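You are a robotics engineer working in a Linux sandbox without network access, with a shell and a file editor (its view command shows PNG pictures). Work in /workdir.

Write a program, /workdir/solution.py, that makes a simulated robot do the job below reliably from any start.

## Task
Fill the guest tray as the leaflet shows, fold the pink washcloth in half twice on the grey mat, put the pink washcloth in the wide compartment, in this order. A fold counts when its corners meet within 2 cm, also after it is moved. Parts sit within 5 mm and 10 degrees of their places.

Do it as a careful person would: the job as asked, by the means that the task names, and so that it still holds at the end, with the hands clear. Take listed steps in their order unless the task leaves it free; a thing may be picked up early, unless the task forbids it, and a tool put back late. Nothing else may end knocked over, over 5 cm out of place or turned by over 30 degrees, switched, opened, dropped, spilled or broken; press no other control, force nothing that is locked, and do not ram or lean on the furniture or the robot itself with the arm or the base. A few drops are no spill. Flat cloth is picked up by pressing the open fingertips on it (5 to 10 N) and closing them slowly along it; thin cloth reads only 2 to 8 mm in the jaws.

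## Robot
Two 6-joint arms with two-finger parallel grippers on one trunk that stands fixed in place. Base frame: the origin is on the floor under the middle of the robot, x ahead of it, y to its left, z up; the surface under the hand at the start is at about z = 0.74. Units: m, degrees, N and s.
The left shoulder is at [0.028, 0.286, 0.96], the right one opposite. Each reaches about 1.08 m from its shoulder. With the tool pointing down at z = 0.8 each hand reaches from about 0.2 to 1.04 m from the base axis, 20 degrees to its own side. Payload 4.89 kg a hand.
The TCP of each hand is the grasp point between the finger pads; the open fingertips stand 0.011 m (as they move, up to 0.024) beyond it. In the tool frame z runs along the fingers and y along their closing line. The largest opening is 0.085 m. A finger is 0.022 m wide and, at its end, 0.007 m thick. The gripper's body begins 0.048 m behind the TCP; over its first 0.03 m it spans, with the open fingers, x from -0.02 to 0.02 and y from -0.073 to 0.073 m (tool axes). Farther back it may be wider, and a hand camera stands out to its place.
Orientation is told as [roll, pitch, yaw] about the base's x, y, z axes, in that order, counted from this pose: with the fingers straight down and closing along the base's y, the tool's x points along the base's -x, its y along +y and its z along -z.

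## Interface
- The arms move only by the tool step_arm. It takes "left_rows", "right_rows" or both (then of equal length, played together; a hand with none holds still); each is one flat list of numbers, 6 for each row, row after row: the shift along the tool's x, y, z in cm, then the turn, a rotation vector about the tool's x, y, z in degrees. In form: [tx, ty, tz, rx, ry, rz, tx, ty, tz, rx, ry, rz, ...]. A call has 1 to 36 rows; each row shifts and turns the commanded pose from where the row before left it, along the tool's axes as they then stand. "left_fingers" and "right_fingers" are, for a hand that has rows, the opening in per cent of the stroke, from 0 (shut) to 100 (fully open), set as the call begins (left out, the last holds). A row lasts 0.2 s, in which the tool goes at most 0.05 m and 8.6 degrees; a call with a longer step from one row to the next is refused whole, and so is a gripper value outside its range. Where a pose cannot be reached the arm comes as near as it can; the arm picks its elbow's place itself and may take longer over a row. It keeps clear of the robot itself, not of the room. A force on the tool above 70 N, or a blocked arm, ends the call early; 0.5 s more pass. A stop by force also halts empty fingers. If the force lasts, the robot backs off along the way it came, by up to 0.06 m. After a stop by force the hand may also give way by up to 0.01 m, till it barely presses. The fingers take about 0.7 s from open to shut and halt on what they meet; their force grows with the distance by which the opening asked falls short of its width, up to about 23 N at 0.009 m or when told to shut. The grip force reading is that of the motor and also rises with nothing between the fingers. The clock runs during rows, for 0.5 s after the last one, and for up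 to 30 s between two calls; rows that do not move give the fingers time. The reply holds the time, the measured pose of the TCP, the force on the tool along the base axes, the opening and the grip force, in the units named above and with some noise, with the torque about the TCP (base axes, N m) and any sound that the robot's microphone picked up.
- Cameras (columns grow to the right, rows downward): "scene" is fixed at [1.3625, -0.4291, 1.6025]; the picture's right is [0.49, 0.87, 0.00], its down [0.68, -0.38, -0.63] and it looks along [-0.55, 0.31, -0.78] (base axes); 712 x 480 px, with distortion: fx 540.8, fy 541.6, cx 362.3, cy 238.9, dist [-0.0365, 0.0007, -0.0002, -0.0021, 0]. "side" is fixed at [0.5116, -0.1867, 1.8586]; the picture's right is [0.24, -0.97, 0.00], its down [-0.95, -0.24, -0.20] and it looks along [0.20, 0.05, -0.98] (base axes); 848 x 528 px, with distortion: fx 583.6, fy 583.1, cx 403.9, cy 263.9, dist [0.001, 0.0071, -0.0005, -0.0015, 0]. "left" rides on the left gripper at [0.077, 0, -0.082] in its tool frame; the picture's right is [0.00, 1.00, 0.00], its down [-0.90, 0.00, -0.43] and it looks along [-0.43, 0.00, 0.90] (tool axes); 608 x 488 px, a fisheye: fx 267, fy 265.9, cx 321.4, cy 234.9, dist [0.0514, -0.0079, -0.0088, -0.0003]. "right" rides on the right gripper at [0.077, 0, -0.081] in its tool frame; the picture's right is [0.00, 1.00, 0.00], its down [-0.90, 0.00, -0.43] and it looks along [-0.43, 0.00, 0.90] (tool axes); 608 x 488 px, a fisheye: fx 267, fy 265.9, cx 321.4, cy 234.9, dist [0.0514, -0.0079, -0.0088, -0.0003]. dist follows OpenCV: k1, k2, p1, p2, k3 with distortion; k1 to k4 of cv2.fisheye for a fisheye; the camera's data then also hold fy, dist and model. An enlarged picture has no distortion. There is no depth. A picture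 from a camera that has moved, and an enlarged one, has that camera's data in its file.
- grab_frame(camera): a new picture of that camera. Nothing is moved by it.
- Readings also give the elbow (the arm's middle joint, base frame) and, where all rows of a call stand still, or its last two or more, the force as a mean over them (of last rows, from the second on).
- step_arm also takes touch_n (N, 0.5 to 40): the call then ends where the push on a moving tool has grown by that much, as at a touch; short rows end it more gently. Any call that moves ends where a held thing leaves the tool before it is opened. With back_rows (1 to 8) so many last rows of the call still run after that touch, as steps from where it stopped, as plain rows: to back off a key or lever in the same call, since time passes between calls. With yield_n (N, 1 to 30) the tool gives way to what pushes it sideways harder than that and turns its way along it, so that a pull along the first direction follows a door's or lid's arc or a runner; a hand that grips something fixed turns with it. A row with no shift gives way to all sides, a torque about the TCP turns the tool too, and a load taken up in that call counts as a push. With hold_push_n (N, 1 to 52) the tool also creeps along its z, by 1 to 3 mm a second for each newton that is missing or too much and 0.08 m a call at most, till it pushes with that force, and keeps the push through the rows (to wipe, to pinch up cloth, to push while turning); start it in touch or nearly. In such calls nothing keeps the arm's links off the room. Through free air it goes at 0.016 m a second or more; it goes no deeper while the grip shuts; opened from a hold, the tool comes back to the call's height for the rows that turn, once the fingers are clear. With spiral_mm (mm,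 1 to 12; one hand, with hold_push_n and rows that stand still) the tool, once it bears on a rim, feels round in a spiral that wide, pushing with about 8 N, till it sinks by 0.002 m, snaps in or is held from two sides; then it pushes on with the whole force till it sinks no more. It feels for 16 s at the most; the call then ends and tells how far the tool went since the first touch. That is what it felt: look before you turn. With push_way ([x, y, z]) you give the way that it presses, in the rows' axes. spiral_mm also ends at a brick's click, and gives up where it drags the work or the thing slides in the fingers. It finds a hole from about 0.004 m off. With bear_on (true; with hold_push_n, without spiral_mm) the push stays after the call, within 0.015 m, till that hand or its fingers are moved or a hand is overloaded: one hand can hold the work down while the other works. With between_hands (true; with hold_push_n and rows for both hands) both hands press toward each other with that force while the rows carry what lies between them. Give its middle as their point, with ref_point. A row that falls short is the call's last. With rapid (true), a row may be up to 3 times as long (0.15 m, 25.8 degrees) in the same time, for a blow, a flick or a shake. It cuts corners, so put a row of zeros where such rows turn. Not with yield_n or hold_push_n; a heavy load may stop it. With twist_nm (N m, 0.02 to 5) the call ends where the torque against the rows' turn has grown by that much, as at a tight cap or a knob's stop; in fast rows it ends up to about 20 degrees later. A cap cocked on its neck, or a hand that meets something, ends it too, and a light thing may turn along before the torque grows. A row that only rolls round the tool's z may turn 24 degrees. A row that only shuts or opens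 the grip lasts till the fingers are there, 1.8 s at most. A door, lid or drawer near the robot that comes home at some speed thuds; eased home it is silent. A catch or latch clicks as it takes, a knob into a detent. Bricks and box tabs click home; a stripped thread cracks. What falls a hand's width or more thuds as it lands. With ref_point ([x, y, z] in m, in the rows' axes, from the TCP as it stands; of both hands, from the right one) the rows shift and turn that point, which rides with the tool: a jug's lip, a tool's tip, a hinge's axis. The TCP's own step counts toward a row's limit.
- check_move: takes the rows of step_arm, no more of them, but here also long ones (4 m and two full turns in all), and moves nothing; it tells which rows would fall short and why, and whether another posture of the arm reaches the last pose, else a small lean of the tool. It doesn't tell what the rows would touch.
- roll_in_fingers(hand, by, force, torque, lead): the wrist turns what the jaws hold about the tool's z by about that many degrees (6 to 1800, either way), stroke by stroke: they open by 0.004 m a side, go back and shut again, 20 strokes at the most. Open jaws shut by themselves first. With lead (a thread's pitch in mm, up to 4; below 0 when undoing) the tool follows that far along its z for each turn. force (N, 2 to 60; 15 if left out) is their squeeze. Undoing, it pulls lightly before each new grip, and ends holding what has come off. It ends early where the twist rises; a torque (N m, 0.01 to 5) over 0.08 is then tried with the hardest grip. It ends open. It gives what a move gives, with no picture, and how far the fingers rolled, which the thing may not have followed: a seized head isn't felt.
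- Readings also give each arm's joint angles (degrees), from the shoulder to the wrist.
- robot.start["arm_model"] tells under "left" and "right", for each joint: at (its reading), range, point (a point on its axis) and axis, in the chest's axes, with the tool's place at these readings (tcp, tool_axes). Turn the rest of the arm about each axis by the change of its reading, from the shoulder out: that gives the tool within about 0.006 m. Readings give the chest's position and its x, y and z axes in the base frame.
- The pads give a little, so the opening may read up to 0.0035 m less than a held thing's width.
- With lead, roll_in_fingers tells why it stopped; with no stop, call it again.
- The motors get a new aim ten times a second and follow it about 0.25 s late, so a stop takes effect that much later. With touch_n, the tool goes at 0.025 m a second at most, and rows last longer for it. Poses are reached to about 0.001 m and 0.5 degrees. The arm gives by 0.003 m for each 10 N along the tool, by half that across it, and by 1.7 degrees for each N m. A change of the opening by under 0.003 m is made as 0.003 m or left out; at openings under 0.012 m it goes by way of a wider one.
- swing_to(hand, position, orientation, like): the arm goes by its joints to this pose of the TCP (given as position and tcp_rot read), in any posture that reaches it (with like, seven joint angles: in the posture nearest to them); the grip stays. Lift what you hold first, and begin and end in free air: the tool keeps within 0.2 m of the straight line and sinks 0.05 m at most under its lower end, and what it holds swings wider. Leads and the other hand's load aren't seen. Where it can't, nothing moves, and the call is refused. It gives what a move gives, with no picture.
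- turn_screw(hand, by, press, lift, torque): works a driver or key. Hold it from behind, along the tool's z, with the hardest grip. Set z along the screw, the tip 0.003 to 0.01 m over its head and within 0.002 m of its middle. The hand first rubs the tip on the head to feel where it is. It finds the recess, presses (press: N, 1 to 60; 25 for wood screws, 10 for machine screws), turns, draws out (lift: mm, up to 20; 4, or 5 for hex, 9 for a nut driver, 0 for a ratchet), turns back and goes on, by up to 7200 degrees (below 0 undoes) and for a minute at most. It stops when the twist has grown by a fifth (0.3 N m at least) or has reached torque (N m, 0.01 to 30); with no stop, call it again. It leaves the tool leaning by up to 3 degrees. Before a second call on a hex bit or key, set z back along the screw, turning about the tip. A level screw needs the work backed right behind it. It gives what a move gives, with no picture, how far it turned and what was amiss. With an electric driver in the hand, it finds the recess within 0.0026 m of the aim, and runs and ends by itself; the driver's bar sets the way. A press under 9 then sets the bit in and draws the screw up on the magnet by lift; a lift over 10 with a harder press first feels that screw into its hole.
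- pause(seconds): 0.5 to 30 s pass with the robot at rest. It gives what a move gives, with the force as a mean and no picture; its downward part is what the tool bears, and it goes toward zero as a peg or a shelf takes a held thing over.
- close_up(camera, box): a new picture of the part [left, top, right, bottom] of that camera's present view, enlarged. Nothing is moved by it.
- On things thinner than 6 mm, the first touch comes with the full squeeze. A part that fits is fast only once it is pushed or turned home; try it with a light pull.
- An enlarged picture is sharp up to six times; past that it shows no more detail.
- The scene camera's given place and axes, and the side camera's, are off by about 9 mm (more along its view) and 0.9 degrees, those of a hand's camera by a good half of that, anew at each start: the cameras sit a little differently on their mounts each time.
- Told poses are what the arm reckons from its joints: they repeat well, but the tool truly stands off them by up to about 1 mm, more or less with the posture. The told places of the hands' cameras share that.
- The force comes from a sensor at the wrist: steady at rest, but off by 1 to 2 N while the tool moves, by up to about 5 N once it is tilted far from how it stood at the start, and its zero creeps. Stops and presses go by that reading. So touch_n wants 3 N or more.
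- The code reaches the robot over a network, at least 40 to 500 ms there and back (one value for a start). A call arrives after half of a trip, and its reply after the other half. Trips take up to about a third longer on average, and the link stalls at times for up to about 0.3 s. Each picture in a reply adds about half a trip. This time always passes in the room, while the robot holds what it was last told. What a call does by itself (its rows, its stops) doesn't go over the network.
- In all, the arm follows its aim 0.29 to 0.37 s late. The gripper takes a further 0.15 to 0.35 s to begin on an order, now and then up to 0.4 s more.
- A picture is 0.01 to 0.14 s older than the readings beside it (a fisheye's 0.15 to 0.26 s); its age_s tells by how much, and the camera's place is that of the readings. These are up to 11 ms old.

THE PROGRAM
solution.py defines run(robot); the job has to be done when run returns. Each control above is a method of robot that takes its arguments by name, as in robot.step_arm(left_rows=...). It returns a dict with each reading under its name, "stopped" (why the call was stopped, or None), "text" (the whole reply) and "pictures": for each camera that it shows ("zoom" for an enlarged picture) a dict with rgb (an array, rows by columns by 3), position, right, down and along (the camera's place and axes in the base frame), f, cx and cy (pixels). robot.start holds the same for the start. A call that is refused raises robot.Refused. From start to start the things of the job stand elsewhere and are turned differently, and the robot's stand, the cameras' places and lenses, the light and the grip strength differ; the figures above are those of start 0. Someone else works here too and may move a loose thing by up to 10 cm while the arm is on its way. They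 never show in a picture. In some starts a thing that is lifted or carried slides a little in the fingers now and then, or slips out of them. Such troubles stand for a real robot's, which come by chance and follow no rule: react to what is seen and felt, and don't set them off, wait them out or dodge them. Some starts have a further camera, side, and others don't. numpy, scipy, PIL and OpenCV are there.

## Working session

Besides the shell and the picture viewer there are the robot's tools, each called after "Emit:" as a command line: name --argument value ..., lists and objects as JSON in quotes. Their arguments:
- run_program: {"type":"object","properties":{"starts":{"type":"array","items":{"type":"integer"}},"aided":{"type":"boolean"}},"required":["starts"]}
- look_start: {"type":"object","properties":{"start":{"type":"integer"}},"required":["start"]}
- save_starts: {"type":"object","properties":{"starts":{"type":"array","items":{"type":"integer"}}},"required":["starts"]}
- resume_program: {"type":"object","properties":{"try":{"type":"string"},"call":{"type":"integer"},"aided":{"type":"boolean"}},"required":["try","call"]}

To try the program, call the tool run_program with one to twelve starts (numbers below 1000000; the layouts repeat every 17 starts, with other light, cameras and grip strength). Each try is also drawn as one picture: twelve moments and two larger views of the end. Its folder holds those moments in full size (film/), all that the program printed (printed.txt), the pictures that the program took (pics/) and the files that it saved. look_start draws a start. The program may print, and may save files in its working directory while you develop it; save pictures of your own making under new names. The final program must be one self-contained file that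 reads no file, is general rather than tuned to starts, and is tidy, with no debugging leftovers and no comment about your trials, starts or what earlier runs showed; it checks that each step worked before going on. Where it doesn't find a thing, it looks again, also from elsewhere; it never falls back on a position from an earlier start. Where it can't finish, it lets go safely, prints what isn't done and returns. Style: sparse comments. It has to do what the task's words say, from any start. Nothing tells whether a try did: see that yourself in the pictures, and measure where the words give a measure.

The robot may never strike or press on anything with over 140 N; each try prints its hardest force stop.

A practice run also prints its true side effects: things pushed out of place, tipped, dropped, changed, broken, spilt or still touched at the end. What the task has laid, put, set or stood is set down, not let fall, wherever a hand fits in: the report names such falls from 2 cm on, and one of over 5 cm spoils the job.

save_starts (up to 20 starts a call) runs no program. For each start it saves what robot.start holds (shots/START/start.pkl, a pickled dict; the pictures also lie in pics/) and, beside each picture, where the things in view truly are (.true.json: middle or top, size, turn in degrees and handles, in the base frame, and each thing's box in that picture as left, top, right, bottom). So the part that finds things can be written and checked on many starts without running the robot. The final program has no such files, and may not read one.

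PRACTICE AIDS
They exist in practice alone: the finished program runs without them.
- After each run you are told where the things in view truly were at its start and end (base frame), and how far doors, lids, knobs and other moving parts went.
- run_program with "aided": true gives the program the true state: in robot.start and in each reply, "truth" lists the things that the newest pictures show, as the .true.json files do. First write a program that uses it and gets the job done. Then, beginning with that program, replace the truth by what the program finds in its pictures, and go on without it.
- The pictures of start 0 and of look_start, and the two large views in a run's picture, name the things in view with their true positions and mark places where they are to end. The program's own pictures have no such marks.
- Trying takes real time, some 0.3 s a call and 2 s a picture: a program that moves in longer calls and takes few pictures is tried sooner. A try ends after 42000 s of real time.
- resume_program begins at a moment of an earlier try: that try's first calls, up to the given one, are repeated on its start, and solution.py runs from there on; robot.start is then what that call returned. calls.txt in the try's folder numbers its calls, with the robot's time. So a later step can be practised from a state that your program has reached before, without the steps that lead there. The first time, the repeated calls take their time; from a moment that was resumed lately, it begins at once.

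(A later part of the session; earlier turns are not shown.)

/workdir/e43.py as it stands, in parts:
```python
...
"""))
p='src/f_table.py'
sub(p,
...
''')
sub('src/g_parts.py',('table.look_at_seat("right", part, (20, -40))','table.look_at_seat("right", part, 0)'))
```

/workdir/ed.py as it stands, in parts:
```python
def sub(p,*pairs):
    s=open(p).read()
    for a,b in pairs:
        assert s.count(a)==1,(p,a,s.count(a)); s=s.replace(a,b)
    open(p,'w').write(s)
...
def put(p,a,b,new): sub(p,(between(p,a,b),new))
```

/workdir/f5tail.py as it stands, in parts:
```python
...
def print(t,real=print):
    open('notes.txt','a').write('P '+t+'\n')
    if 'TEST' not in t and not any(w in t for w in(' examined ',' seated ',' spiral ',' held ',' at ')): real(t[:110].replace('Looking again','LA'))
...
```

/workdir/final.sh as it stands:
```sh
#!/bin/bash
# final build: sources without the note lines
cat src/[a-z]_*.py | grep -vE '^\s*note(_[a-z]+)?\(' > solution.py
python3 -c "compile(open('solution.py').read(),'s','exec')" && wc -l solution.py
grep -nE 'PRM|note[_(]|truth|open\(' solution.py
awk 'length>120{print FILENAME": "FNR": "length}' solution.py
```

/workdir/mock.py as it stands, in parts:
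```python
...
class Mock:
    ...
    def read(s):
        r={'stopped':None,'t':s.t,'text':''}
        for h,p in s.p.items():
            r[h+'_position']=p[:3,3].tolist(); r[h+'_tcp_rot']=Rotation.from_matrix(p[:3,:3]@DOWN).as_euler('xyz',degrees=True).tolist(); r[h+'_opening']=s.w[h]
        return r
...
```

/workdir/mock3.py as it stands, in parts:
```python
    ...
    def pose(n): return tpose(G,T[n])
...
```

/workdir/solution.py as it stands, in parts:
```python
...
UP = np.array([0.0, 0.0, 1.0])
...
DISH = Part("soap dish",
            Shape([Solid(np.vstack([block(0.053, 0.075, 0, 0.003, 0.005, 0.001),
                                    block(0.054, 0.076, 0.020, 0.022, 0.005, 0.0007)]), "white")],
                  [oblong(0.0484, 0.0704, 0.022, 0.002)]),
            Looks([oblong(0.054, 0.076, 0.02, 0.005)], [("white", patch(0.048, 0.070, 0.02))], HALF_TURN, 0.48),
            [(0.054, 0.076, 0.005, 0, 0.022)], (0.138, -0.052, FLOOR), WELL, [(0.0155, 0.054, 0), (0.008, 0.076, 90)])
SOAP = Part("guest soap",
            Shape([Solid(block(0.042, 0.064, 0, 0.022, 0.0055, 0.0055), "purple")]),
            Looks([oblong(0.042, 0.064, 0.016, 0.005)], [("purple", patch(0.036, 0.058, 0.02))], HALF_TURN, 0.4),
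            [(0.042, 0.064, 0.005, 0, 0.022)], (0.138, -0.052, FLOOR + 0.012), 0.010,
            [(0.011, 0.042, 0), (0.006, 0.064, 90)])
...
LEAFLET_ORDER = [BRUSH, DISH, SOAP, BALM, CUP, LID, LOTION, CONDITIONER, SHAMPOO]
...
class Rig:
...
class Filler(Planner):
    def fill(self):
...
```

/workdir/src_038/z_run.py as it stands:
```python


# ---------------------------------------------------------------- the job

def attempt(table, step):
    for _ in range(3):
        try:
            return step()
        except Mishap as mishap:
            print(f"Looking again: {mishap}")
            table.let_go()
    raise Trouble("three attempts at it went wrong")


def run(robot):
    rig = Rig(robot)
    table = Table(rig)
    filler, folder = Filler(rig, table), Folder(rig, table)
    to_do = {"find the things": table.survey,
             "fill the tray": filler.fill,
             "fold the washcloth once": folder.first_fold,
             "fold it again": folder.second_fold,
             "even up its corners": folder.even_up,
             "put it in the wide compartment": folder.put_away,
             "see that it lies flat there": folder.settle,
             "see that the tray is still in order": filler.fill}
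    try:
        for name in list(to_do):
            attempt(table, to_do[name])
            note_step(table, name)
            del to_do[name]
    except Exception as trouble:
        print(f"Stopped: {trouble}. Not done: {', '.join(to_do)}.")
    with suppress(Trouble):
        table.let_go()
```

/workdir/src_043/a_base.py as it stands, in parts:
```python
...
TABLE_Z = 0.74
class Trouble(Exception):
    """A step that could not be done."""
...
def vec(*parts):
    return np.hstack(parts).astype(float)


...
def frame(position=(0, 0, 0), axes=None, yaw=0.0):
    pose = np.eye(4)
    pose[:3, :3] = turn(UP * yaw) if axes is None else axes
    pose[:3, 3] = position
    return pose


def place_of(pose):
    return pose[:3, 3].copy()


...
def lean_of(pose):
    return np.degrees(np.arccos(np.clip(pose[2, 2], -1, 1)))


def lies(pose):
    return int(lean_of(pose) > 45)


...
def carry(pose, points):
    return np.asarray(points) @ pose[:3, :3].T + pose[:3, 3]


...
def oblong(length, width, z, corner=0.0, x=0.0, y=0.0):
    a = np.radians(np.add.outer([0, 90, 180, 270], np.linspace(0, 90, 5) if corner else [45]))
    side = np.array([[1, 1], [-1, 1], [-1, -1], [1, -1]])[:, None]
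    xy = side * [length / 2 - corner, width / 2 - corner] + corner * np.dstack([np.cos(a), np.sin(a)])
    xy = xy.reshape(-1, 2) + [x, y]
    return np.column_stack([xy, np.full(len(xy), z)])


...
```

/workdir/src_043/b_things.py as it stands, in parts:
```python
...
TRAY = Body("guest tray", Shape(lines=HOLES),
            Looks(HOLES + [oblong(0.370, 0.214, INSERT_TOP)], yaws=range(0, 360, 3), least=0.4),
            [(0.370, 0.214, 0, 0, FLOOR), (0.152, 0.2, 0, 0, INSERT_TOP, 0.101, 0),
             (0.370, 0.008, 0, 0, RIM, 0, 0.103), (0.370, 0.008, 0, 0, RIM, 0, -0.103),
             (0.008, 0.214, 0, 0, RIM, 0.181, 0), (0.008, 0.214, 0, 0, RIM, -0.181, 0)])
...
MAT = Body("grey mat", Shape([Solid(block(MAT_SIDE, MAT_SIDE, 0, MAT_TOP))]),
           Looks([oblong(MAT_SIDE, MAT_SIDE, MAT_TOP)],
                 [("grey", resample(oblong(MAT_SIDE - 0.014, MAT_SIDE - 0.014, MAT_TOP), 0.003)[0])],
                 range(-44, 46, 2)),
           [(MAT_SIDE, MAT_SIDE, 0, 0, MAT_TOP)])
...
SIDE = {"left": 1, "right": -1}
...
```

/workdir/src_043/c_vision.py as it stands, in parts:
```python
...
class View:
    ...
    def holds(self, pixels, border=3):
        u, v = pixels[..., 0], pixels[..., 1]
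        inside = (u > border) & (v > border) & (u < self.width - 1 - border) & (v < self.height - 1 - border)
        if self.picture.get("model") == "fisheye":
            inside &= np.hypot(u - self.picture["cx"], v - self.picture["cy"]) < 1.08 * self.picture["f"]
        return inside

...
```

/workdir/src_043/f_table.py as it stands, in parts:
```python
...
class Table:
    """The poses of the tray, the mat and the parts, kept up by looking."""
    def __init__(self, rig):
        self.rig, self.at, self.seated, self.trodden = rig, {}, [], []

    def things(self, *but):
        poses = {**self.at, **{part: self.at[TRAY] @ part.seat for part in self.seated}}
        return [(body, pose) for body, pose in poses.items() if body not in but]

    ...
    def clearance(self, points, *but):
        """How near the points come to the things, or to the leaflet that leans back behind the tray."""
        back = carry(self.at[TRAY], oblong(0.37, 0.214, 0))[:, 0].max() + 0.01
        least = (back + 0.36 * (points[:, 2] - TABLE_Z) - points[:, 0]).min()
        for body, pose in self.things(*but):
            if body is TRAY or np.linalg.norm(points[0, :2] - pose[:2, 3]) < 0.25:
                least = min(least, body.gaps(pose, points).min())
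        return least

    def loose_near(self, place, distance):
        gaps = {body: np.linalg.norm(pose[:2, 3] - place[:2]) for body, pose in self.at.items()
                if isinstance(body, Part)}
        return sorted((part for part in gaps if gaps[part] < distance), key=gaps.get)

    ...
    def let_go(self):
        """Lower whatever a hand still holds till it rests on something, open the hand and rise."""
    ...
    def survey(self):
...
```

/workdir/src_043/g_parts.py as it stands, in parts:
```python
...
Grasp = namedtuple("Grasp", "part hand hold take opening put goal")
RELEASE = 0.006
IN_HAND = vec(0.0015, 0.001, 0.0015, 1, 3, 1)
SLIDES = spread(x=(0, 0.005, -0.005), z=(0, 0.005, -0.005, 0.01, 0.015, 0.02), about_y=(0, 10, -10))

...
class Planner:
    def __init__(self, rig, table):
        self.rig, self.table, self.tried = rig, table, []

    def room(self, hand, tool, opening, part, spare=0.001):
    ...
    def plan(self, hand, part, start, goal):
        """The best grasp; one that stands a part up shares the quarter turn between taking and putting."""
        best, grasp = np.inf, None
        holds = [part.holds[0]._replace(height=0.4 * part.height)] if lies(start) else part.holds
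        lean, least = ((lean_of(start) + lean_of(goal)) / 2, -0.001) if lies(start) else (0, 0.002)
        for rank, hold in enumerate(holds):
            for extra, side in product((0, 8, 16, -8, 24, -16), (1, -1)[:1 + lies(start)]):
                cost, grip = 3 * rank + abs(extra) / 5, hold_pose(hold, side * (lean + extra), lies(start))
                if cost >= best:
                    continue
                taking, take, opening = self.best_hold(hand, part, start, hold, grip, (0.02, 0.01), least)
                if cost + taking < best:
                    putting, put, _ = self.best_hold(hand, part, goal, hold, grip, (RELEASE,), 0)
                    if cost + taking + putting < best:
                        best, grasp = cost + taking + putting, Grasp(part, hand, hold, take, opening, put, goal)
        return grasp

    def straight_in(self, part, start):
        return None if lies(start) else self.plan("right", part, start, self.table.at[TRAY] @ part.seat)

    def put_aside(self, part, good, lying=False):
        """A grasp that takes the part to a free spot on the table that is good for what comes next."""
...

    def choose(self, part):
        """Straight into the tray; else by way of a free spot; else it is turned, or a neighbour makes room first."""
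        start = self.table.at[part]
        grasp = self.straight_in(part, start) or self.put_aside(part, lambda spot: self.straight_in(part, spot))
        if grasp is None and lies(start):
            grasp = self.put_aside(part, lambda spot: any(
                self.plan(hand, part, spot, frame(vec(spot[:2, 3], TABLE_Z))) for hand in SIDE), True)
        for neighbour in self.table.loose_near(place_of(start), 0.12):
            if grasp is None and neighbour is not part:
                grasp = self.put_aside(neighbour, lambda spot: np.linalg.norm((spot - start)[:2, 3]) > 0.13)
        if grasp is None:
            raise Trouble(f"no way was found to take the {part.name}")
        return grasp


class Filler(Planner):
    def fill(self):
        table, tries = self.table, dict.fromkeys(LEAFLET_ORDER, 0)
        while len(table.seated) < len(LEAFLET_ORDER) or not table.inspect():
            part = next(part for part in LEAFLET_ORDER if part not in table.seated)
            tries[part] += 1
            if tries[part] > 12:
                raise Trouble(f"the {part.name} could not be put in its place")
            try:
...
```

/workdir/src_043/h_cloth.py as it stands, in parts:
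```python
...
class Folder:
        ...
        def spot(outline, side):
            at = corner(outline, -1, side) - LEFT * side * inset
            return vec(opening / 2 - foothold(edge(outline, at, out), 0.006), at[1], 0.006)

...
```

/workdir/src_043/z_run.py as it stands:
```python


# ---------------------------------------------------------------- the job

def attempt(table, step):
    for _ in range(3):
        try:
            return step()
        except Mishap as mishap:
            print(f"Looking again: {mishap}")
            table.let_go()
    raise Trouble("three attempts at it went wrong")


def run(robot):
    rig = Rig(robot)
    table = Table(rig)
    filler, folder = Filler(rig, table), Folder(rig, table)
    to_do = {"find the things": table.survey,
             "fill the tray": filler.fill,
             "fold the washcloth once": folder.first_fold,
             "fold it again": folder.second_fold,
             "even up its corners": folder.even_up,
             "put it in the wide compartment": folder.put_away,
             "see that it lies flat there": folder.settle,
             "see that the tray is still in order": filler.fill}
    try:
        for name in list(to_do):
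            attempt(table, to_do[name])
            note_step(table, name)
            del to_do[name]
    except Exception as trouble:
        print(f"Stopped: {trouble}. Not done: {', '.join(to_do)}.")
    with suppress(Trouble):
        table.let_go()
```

View /workdir/v/s.png

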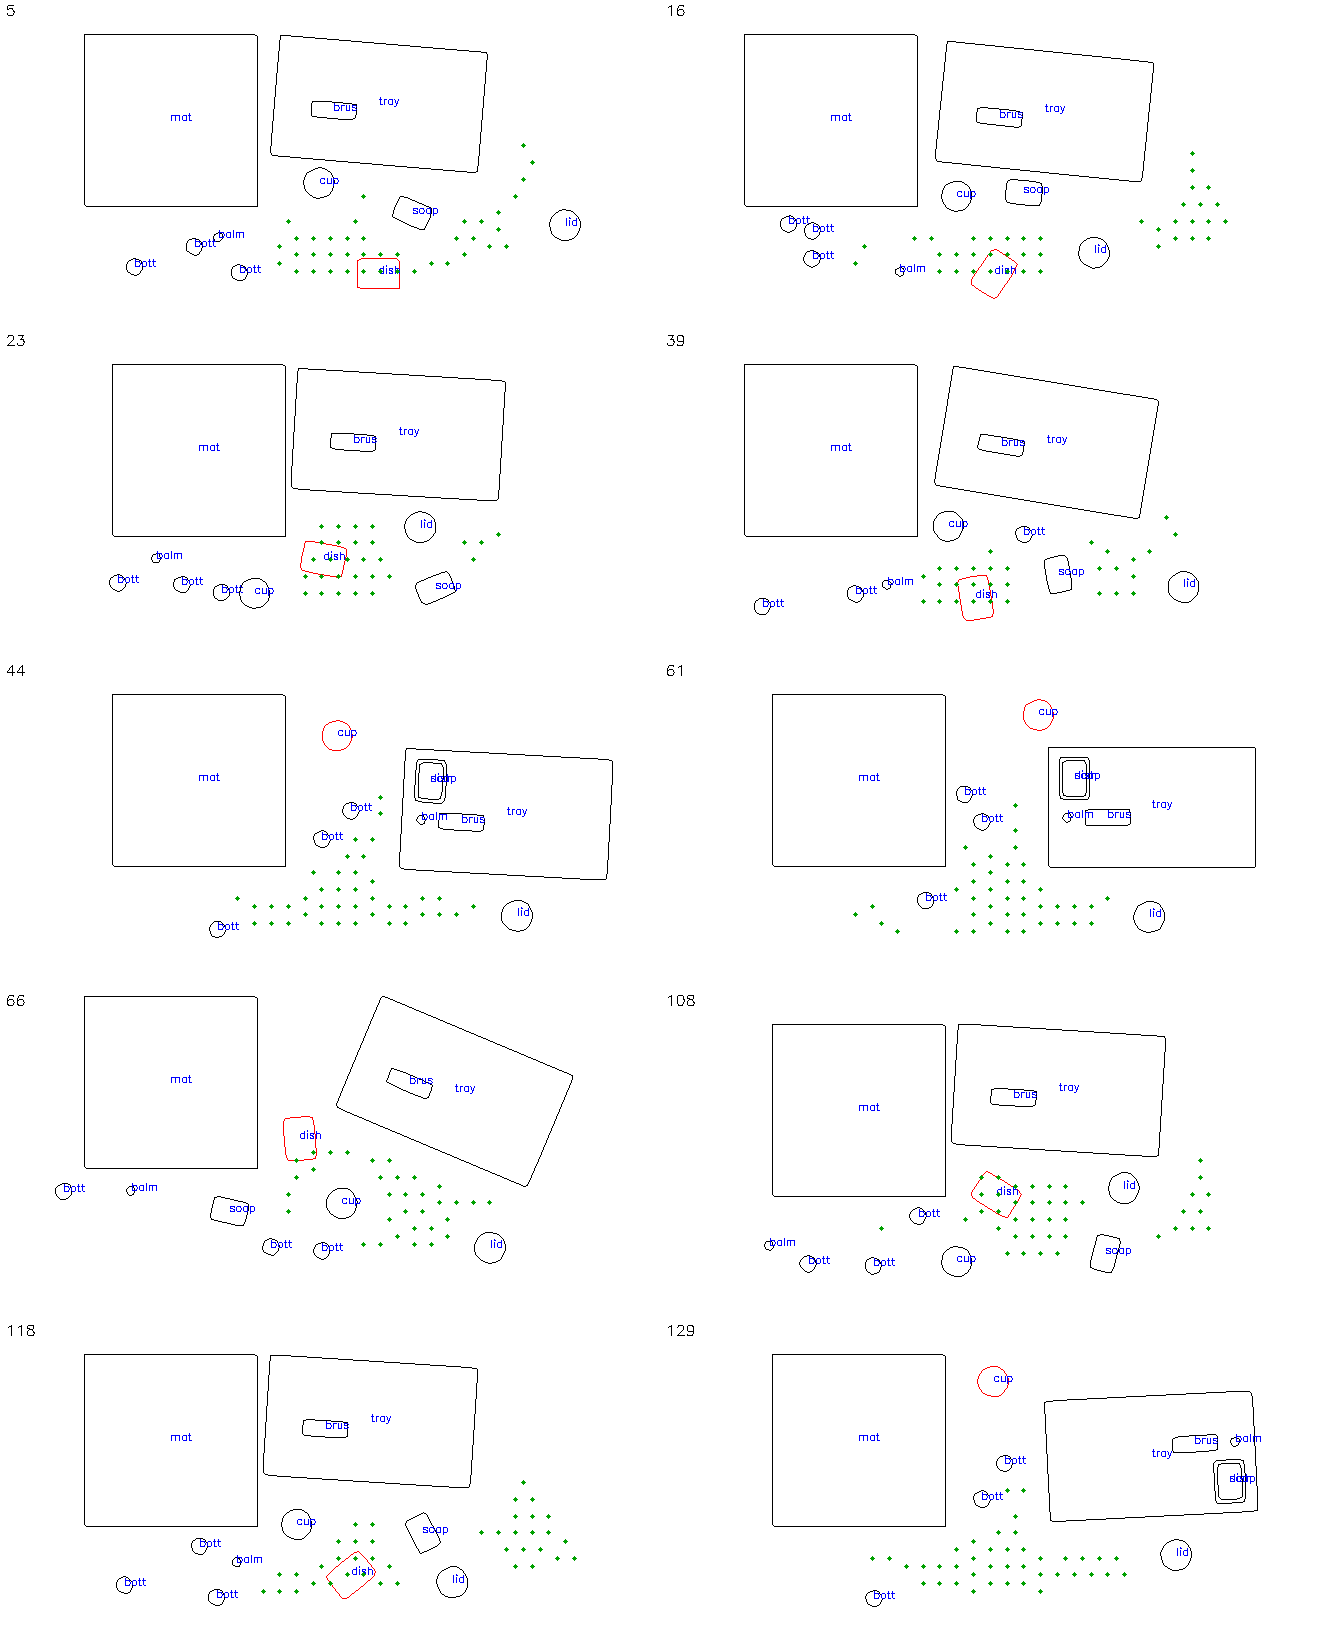

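```bash
cd /workdir && python3 - <<'E'
from ed import *
sub('src/g_parts.py',
("RELEASE = 0.006\n","RELEASE = 0.006\nTILTS, STEEP_TILTS = (0, 8, 16, -8, 24, -16), (28, 32, 36)\n"),
("        self.rig, self.table, self.tried = rig, table, []\n","        self.rig, self.table, self.tried, self.tilts = rig, table, [], TILTS\n"),
("product((0, 8, 16, -8, 24, -16), (1, -1)[:1 + lies(start)])","product(self.tilts, (1, -1)[:1 + lies(start)])"))
put('src/g_parts.py','    def choose(self, part):','class Filler','''    def choose(self, part):
        """The next grasp toward getting the part in; the hand leans steeply only where nothing else will do."""
        for tilts in (TILTS, TILTS + STEEP_TILTS):
            self.tilts = tilts
            grasp = self.next_move(part)
            if grasp:
                return grasp
        raise Trouble(f"no way was found to take the {part.name}")

    def next_move(self, part):
        """Straight into the tray; else by way of a free spot; else it is turned, or a neighbour makes room first."""
        start = self.table.at[part]
        grasp = self.straight_in(part, start) or self.put_aside(part, lambda spot: self.straight_in(part, spot))
        if grasp is None and lies(start):
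            grasp = self.put_aside(part, lambda spot: any(
                self.plan(hand, part, spot, frame(vec(spot[:2, 3], TABLE_Z))) for hand in SIDE), True)
        for neighbour in self.table.loose_near(place_of(start), 0.12):
            if grasp is None and neighbour is not part:
                grasp = self.put_aside(neighbour, lambda spot: np.linalg.norm((spot - start)[:2, 3]) > 0.13)
        return grasp


''')
sub('src/f_table.py',
('''or to the leaflet that leans back behind the tray."""
        back = carry(self.at[TRAY], oblong(0.37, 0.214, 0))[:, 0].max() + 0.01
''','''or to the leaflet that leans back behind them."""
        back = max(self.back, carry(self.at[TRAY], oblong(0.37, 0.214, 0))[:, 0].max()) + 0.01
'''),
("        self.rig, self.at, self.seated, self.trodden = rig, {}, [], []\n","        self.rig, self.at, self.seated, self.trodden = rig, {}, [], []\n"))
s=open('src/f_table.py').read()
s=s.replace('''        back = max(self.back, carry(self.at[TRAY], oblong(0.37, 0.214, 0))[:, 0].max()) + 0.01
''','''        backs = [pose[0, 3] + 0.04 for body, pose in self.things(TRAY, MAT)]
        back = max([carry(self.at[TRAY], oblong(0.37, 0.214, 0))[:, 0].max(), *backs]) + 0.01
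''')
open('src/f_table.py','w').write(s)
E
cat >> mock3.py <<'E'
E
cat > mock5.py <<'E'
from mock3 import *
real=Filler.deliver
def deliver(self,g,held):
    t=180-lean_of(g.take)
    if t>20: print('  ',g.part.name,g.hand,'tilt %.0f'%t,'hold',g.part.holds.index(g.hold) if g.hold in g.part.holds else '?',place_of(g.goal).round(2))
    real(self,g,held)
Filler.deliver=deliver
for o in Pool(2).map(go,eval(sys.argv[1])): print(o)
E
time OMP_NUM_THREADS=1 python3 mock5.py "[5,16,23,39,44,61,66,108,118,129]" | cut -c1-220
```

```text
soap dish right tilt 36 hold 0 [0.98 0.01 0.75]
   guest soap right tilt 32 hold 0 [0.98 0.01 0.76]
   rinsing cup right tilt 24 hold 0 [ 0.97 -0.07  0.75]
   cup lid right tilt 24 hold 0 [ 0.97 -0.07  0.82]
5 t 252 437 n 194 margin 0.040 {'fold1shut': 'l4 r4', 'fold2shut': 'l8', 'awayshut': 'r14', 'awaytouch': 'r0'} {}
soap dish right tilt 28 hold 0 [ 0.97 -0.    0.75]
   guest soap right tilt 28 hold 0 [ 0.97 -0.    0.76]
   lotion bottle right tilt 24 hold 0 [0.85 0.02 0.75]
16 t 326 510 n 233 margin 0.030 {'fold1shut': 'l4 r4', 'fold2shut': 'l8', 'awayshut': 'r14', 'awaytouch': 'r0'} {}
soap dish right tilt 28 hold 0 [ 0.97 -0.03  0.75]
   guest soap right tilt 24 hold 0 [ 0.97 -0.03  0.76]
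23 t 275 459 n 207 margin 0.050 {'fold1shut': 'l4 r4', 'fold2shut': 'l8', 'awayshut': 'r12', 'awaytouch': 'r0'} {}
soap dish right tilt 32 hold 0 [ 0.97 -0.01  0.75]
   guest soap right tilt 32 hold 0 [ 0.97 -0.01  0.76]
39 t 321 505 n 233 margin 0.030 {'fold1shut': 'l4 r4', 'fold2shut': 'l8', 'awayshut': 'r14', 'awaytouch': 'r0'} {}
rinsing cup right tilt 24 hold 0 [ 0.88 -0.29  0.75]
44 t 245 430 n 194 margin 0.030 {'fold1shut': 'l4 r4', 'fold2shut': 'l8', 'awayshut': 'r12', 'awaytouch': 'r0'} {}
rinsing cup right tilt 24 hold 0 [ 0.89 -0.27  0.75]
61 t 242 426 n 194 margin 0.030 {'fold1shut': 'l4 r4', 'fold2shut': 'l8', 'awayshut': 'r12', 'awaytouch': 'r0'} {}
soap dish right tilt 32 hold 0 [ 1.02 -0.15  0.75]
   guest soap right tilt 32 hold 0 [ 1.02 -0.15  0.76]
   lip balm right tilt 24 hold 0 [ 0.96 -0.12  0.75]
66 t 331 517 n 233 margin 0.030 {'fold1shut': 'l4 r6', 'fold2shut': 'l8', 'awayshut': 'r21', 'awaytouch': 'r0'} {}
soap dish right tilt 28 hold 0 [ 0.98 -0.03  0.75]
   guest soap right tilt 28 hold 0 [ 0.98 -0.03  0.76]
108 t 273 457 n 207 margin 0.050 {'fold1shut': 'l4 r4', 'fold2shut': 'l8', 'awayshut': 'r12', 'awaytouch': 'r0'} {}
118 FAIL Trouble('no way was found to take the soap dish')
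rinsing cup right tilt 24 hold 0 [ 0.81 -0.39  0.75]
129 t 256 440 n 194 margin 0.030 {'fold1shut': 'l4 r4', 'fold2shut': 'l8', 'awayshut': 'r12', 'awaytouch': 'r0'} {}
real	1m47.796s
user	3m13.345s
sys	0m0.038s
```

```bash
cd /workdir && python3 - <<'E'
from ed import *
sub('src/f_table.py',("backs = [pose[0, 3] + 0.04 for body, pose in self.things(TRAY, MAT)]","backs = [pose[0, 3] + 0.04 for body, pose in self.at.items() if isinstance(body, Part)]"))
E
cat > f8tail.py <<'E'

TILTS=(32,); LEAFLET_ORDER[:]=[DISH,SOAP]
class Filler(Filler):
    def deliver(self,g,held):
        print(g.part.name,g.hand,'tilt %.0f'%(180-lean_of(g.take)),'hold',g.part.holds.index(g.hold)); super().deliver(g,held)
def real_run(robot):
    rig=Rig(robot); table=Table(rig); table.survey()
    try: Filler(rig,table).fill()
    except Trouble as t: print('GAVE UP',t)
    table.let_go()
E
./mk.sh src/z_run.py f2tail.py f8tail.py
```

```text
(no output)
```

Emit:
run_program --starts '[4262,4263,4265,4280]' --aided true

```text
start 4262: the program ran to its end; ended at 253 s after 110 calls; force stops 0; side effects: none; picture: runs/043_start4262/film.png
truly, at the start (base frame, m): guest tray middle [0.904, -0.24, 0.754], turned 87.0 degrees; travel shampoo bottle middle [0.729, 0.015, 0.781], turned 75.0 degrees; travel conditioner bottle middle [0.713, 0.155, 0.781], turned -139.0 degrees; travel lotion bottle middle [0.691, 0.259, 0.781], turned 101.0 degrees; nail brush middle [0.739, -0.349, 0.754], turned -94.0 degrees; lip balm middle [0.747, 0.061, 0.768], turned 113.0 degrees; rinsing cup middle [0.713, -0.072, 0.778], turned -101.0 degrees; soap dish middle [0.712, -0.166, 0.751], turned -95.0 degrees; guest soap middle [0.709, -0.245, 0.751], turned -101.0 degrees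; cup lid middle [0.821, -0.528, 0.753], turned -152.0 degrees; pink washcloth middle [0.937, 0.144, 0.746], its own corners [[0.796, 0.273, 0.746], [0.806, 0.013, 0.746], [1.069, 0.019, 0.746], [1.059, 0.279, 0.746]], 100% lying open; grey mat top [0.935, 0.145, 0.743], turned -90.0 degrees; wide compartment top [0.9, -0.315, 0.746], turned 87.0 degrees
truly, at the end (base frame, m): guest tray middle [0.905, -0.241, 0.754], turned 87.0 degrees; travel shampoo bottle middle [0.729, 0.015, 0.781], turned 75.0 degrees; travel conditioner bottle middle [0.713, 0.155, 0.781], turned -139.0 degrees; travel lotion bottle middle [0.691, 0.259, 0.781], turned 101.0 degrees; nail brush middle [0.739, -0.349, 0.754], turned -94.0 degrees; lip balm middle [0.747, 0.061, 0.768], turned 113.0 degrees; rinsing cup middle [0.713, -0.072, 0.778], turned -101.0 degrees; soap dish middle [0.963, -0.106, 0.757], turned -92.0 degrees; guest soap middle [0.963, -0.106, 0.769], turned -93.0 degrees; cup lid middle [0.821, -0.528, 0.753], turned -152.0 degrees; pink washcloth middle [0.937, 0.144, 0.746], its own corners [[0.796, 0.273, 0.746], [0.806, 0.013, 0.746], [1.069, 0.019, 0.746], [1.059, 0.279, 0.746]], 100% lying open; grey mat top [0.935, 0.145, 0.743], turned -90.0 degrees; wide compartment top [0.902, -0.317, 0.746], turned 87.0 degrees; leaflet middle [1.185, -0.246, 0.873], turned -84.0 degrees
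soap dish right tilt 32 hold 0
   [28] stopped: stopped in row 1 (right hand): the held thing left the tool; the commanded pose is now the measured one
Looking again: stopped in row 1 (right hand): the held thing left the tool; the commanded pose is now the measured one
soap dish right tilt 32 hold 0
[46] t109 dish held 0.931 err -5.5 -0.6  1.4 yaw 0.4 lean 0.6/0 z 0.789
[48] t112 dish held 0.977 err -4.8 -0.2  1.5 yaw -0.1 lean 1.1/0 z 0.767
[51] t118 dish held 0.933 err -3.5 -0.3  6.7 yaw 0.2 lean 0.8/12 z 0.746
[53] t122 dish held 0.872 err -2.8 -1.3  5.6 yaw 0.8 lean 0.8/12 z 0.784
soap dish right tilt 32 hold 0
[77] t173 dish spiral 0.007 
[79] t177 dish slid 0.007 
[86] t206 dish spiral -0.002 
guest soap right tilt 32 hold 0
real 669 s, calls 110

start 4263: the program ran to its end; ended at 133 s after 57 calls; force stops 0; side effects: none; picture: runs/043_start4263/film.png
truly, at the start (base frame, m): guest tray middle [0.879, -0.186, 0.754], turned 86.0 degrees; travel shampoo bottle middle [0.655, 0.028, 0.781], turned -21.0 degrees; travel conditioner bottle middle [0.677, 0.214, 0.781], turned 115.0 degrees; travel lotion bottle middle [0.685, 0.121, 0.781], turned -25.0 degrees; nail brush middle [0.688, -0.291, 0.754], turned -2.0 degrees; lip balm middle [0.601, 0.148, 0.768], turned -22.0 degrees; rinsing cup middle [0.686, 0.33, 0.778], turned 170.0 degrees; soap dish middle [0.692, -0.073, 0.751], turned 90.0 degrees; guest soap middle [0.657, -0.192, 0.751], turned -116.0 degrees; cup lid middle [0.701, -0.394, 0.753], turned 170.0 degrees; pink washcloth middle [0.887, 0.194, 0.746], its own corners [[0.746, 0.323, 0.746], [0.756, 0.063, 0.746], [1.019, 0.069, 0.746], [1.009, 0.329, 0.746]], 100% lying open; grey mat top [0.885,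 0.195, 0.743], turned -90.0 degrees; wide compartment top [0.874, -0.262, 0.746], turned 86.0 degrees
truly, at the end (base frame, m): guest tray middle [0.879, -0.186, 0.754], turned 86.0 degrees; travel shampoo bottle middle [0.655, 0.028, 0.781], turned -21.0 degrees; travel conditioner bottle middle [0.677, 0.214, 0.781], turned 115.0 degrees; travel lotion bottle middle [0.685, 0.121, 0.781], turned -25.0 degrees; nail brush middle [0.688, -0.291, 0.754], turned -2.0 degrees; lip balm middle [0.601, 0.148, 0.768], turned -22.0 degrees; rinsing cup middle [0.686, 0.33, 0.778], turned 170.0 degrees; soap dish middle [0.94, -0.051, 0.757], turned 87.0 degrees; guest soap middle [0.94, -0.052, 0.769], turned -94.0 degrees; cup lid middle [0.701, -0.394, 0.753], turned 170.0 degrees; pink washcloth middle [0.887, 0.194, 0.746], its own corners [[0.746, 0.323, 0.746], [0.756, 0.063, 0.746], [1.019, 0.069, 0.746], [1.009, 0.329, 0.746]], 100% lying open; grey mat top [0.885, 0.195, 0.743], turned -90.0 degrees; wide compartment top [0.874, -0.262, 0.746], turned 86.0 degrees; leaflet middle [1.159, -0.183, 0.873], turned -83.0 degrees
soap dish right tilt 32 hold 0
guest soap right tilt 32 hold 0
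real 345 s, calls 57

start 4265: the program ran to its end; ended at 244 s after 91 calls; force stops 0; side effects: none; picture: runs/043_start4265/film.png
truly, at the start (base frame, m): guest tray middle [0.92, -0.279, 0.754], turned 72.0 degrees; travel shampoo bottle middle [0.729, 0.423, 0.781], turned 114.0 degrees; travel conditioner bottle middle [0.676, 0.025, 0.781], turned -174.0 degrees; travel lotion bottle middle [0.695, 0.109, 0.781], turned -60.0 degrees; nail brush middle [0.673, -0.188, 0.754], turned 99.0 degrees; lip balm middle [0.743, 0.283, 0.768], turned -9.0 degrees; rinsing cup middle [0.668, -0.06, 0.778], turned 173.0 degrees; soap dish middle [0.869, 0.019, 0.751], turned -14.0 degrees; guest soap middle [0.742, 0.01, 0.751], turned 92.0 degrees; cup lid middle [0.708, -0.374, 0.753], turned 121.0 degrees; pink washcloth middle [0.947, 0.233, 0.746], its own corners [[0.804, 0.359, 0.746], [0.819, 0.1, 0.746], [1.081, 0.111, 0.746], [1.066, 0.371, 0.746]], 100% lying open; grey mat top [0.935, 0.245, 0.743], turned -90.0 degrees; wide compartment top [0.897, -0.352, 0.746], turned 72.0 degrees
truly, at the end (base frame, m): guest tray middle [0.92, -0.279, 0.754], turned 72.0 degrees; travel shampoo bottle middle [0.729, 0.423, 0.781], turned 114.0 degrees; travel conditioner bottle middle [0.732, -0.129, 0.781], turned -174.0 degrees; travel lotion bottle middle [0.695, 0.109, 0.781], turned -60.0 degrees; nail brush middle [0.673, -0.188, 0.754], turned 99.0 degrees; lip balm middle [0.743, 0.283, 0.768], turned -9.0 degrees; rinsing cup middle [0.668, -0.06, 0.778], turned 173.0 degrees; soap dish middle [1.012, -0.163, 0.757], turned -107.0 degrees; guest soap middle [1.011, -0.163, 0.769], turned 72.0 degrees; cup lid middle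 [0.708, -0.374, 0.753], turned 121.0 degrees; pink washcloth middle [0.947, 0.233, 0.746], its own corners [[0.804, 0.359, 0.746], [0.819, 0.1, 0.746], [1.081, 0.111, 0.746], [1.066, 0.371, 0.746]], 100% lying open; grey mat top [0.935, 0.245, 0.743], turned -90.0 degrees; wide compartment top [0.897, -0.352, 0.746], turned 72.0 degrees; leaflet middle [1.196, -0.145, 0.873], turned -91.0 degrees
soap dish right tilt 32 hold 0
conditioner bottle left tilt 32 hold 0
guest soap left tilt 32 hold 1
guest soap right tilt 32 hold 0
real 582 s, calls 91

start 4280: the program ran to its end; ended at 169 s after 66 calls; force stops 0; side effects: none; picture: runs/043_start4280/film.png
truly, at the start (base frame, m): guest tray middle [0.879, -0.186, 0.754], turned 86.0 degrees; travel shampoo bottle middle [0.655, 0.028, 0.781], turned -21.0 degrees; travel conditioner bottle middle [0.677, 0.214, 0.781], turned 115.0 degrees; travel lotion bottle middle [0.685, 0.121, 0.781], turned -25.0 degrees; nail brush middle [0.688, -0.291, 0.754], turned -2.0 degrees; lip balm middle [0.601, 0.148, 0.768], turned -22.0 degrees; rinsing cup middle [0.686, 0.33, 0.778], turned 170.0 degrees; soap dish middle [0.692, -0.073, 0.751], turned 90.0 degrees; guest soap middle [0.657, -0.192, 0.751], turned -116.0 degrees; cup lid middle [0.701, -0.394, 0.753], turned 170.0 degrees; pink washcloth middle [0.887, 0.194, 0.746], its own corners [[0.746, 0.323, 0.746], [0.756, 0.063, 0.746], [1.019, 0.069, 0.746], [1.009, 0.329, 0.746]], 100% lying open; grey mat top [0.885, 0.195, 0.743], turned -90.0 degrees; wide compartment top [0.874, -0.262, 0.746], turned 86.0 degrees
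truly, at the end (base frame, m): guest tray middle [0.879, -0.185, 0.754], turned 86.0 degrees; travel shampoo bottle middle [0.655, 0.028, 0.781], turned -21.0 degrees; travel conditioner bottle middle [0.677, 0.214, 0.781], turned 115.0 degrees; travel lotion bottle middle [0.685, 0.121, 0.781], turned -25.0 degrees; nail brush middle [0.688, -0.291, 0.754], turned -2.0 degrees; lip balm middle [0.601, 0.148, 0.768], turned -22.0 degrees; rinsing cup middle [0.686, 0.33, 0.778], turned 170.0 degrees; soap dish middle [0.94, -0.051, 0.757], turned 86.0 degrees; guest soap middle [0.94, -0.051, 0.769], turned -94.0 degrees; cup lid middle [0.701, -0.394, 0.753], turned 170.0 degrees; pink washcloth middle [0.887, 0.194, 0.746], its own corners [[0.746, 0.323, 0.746], [0.756, 0.063, 0.746], [1.019, 0.069, 0.746], [1.009, 0.329, 0.746]], 100% lying open; grey mat top [0.885, 0.195, 0.743], turned -90.0 degrees; wide compartment top [0.874, -0.261, 0.746], turned 86.0 degrees; leaflet middle [1.159, -0.183, 0.873], turned -83.0 degrees
soap dish right tilt 32 hold 0
[34] t107 dish spiral 0.005 
[36] t111 dish slid 0.005 
guest soap right tilt 32 hold 0
real 447 s, calls 66
```

```bash
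cd /workdir && ./final.sh && python3 unused.py; python3 mock.py "list(range(17))" 2>&1 | cut -c1-22 | tr '\n' ';'; echo; rm -rf src_043 final_043.py; cp solution.py final_044.py; cp -r src src_044; diff final_038.py final_044.py | grep -c '^[<>]'
```

```text
1733 solution.py
undefined set()
0 t 278 461 n 207 marg;1 t 254 437 n 194 marg;2 t 254 438 n 194 marg;3 t 282 465 n 207 marg;4 t 281 464 n 207 marg;5 t 256 439 n 194 marg;6 t 256 440 n 194 marg;7 t 279 462 n 207 marg;8 t 287 471 n 207 marg;9 t 256 438 n 194 marg;10 t 242 426 n 194 mar;11 t 281 464 n 207 mar;12 t 244 427 n 194 mar;13 t 245 429 n 194 mar;14 t 282 465 n 207 mar;15 t 285 470 n 209 mar;16 t 251 435 n 194 mar;
51
```

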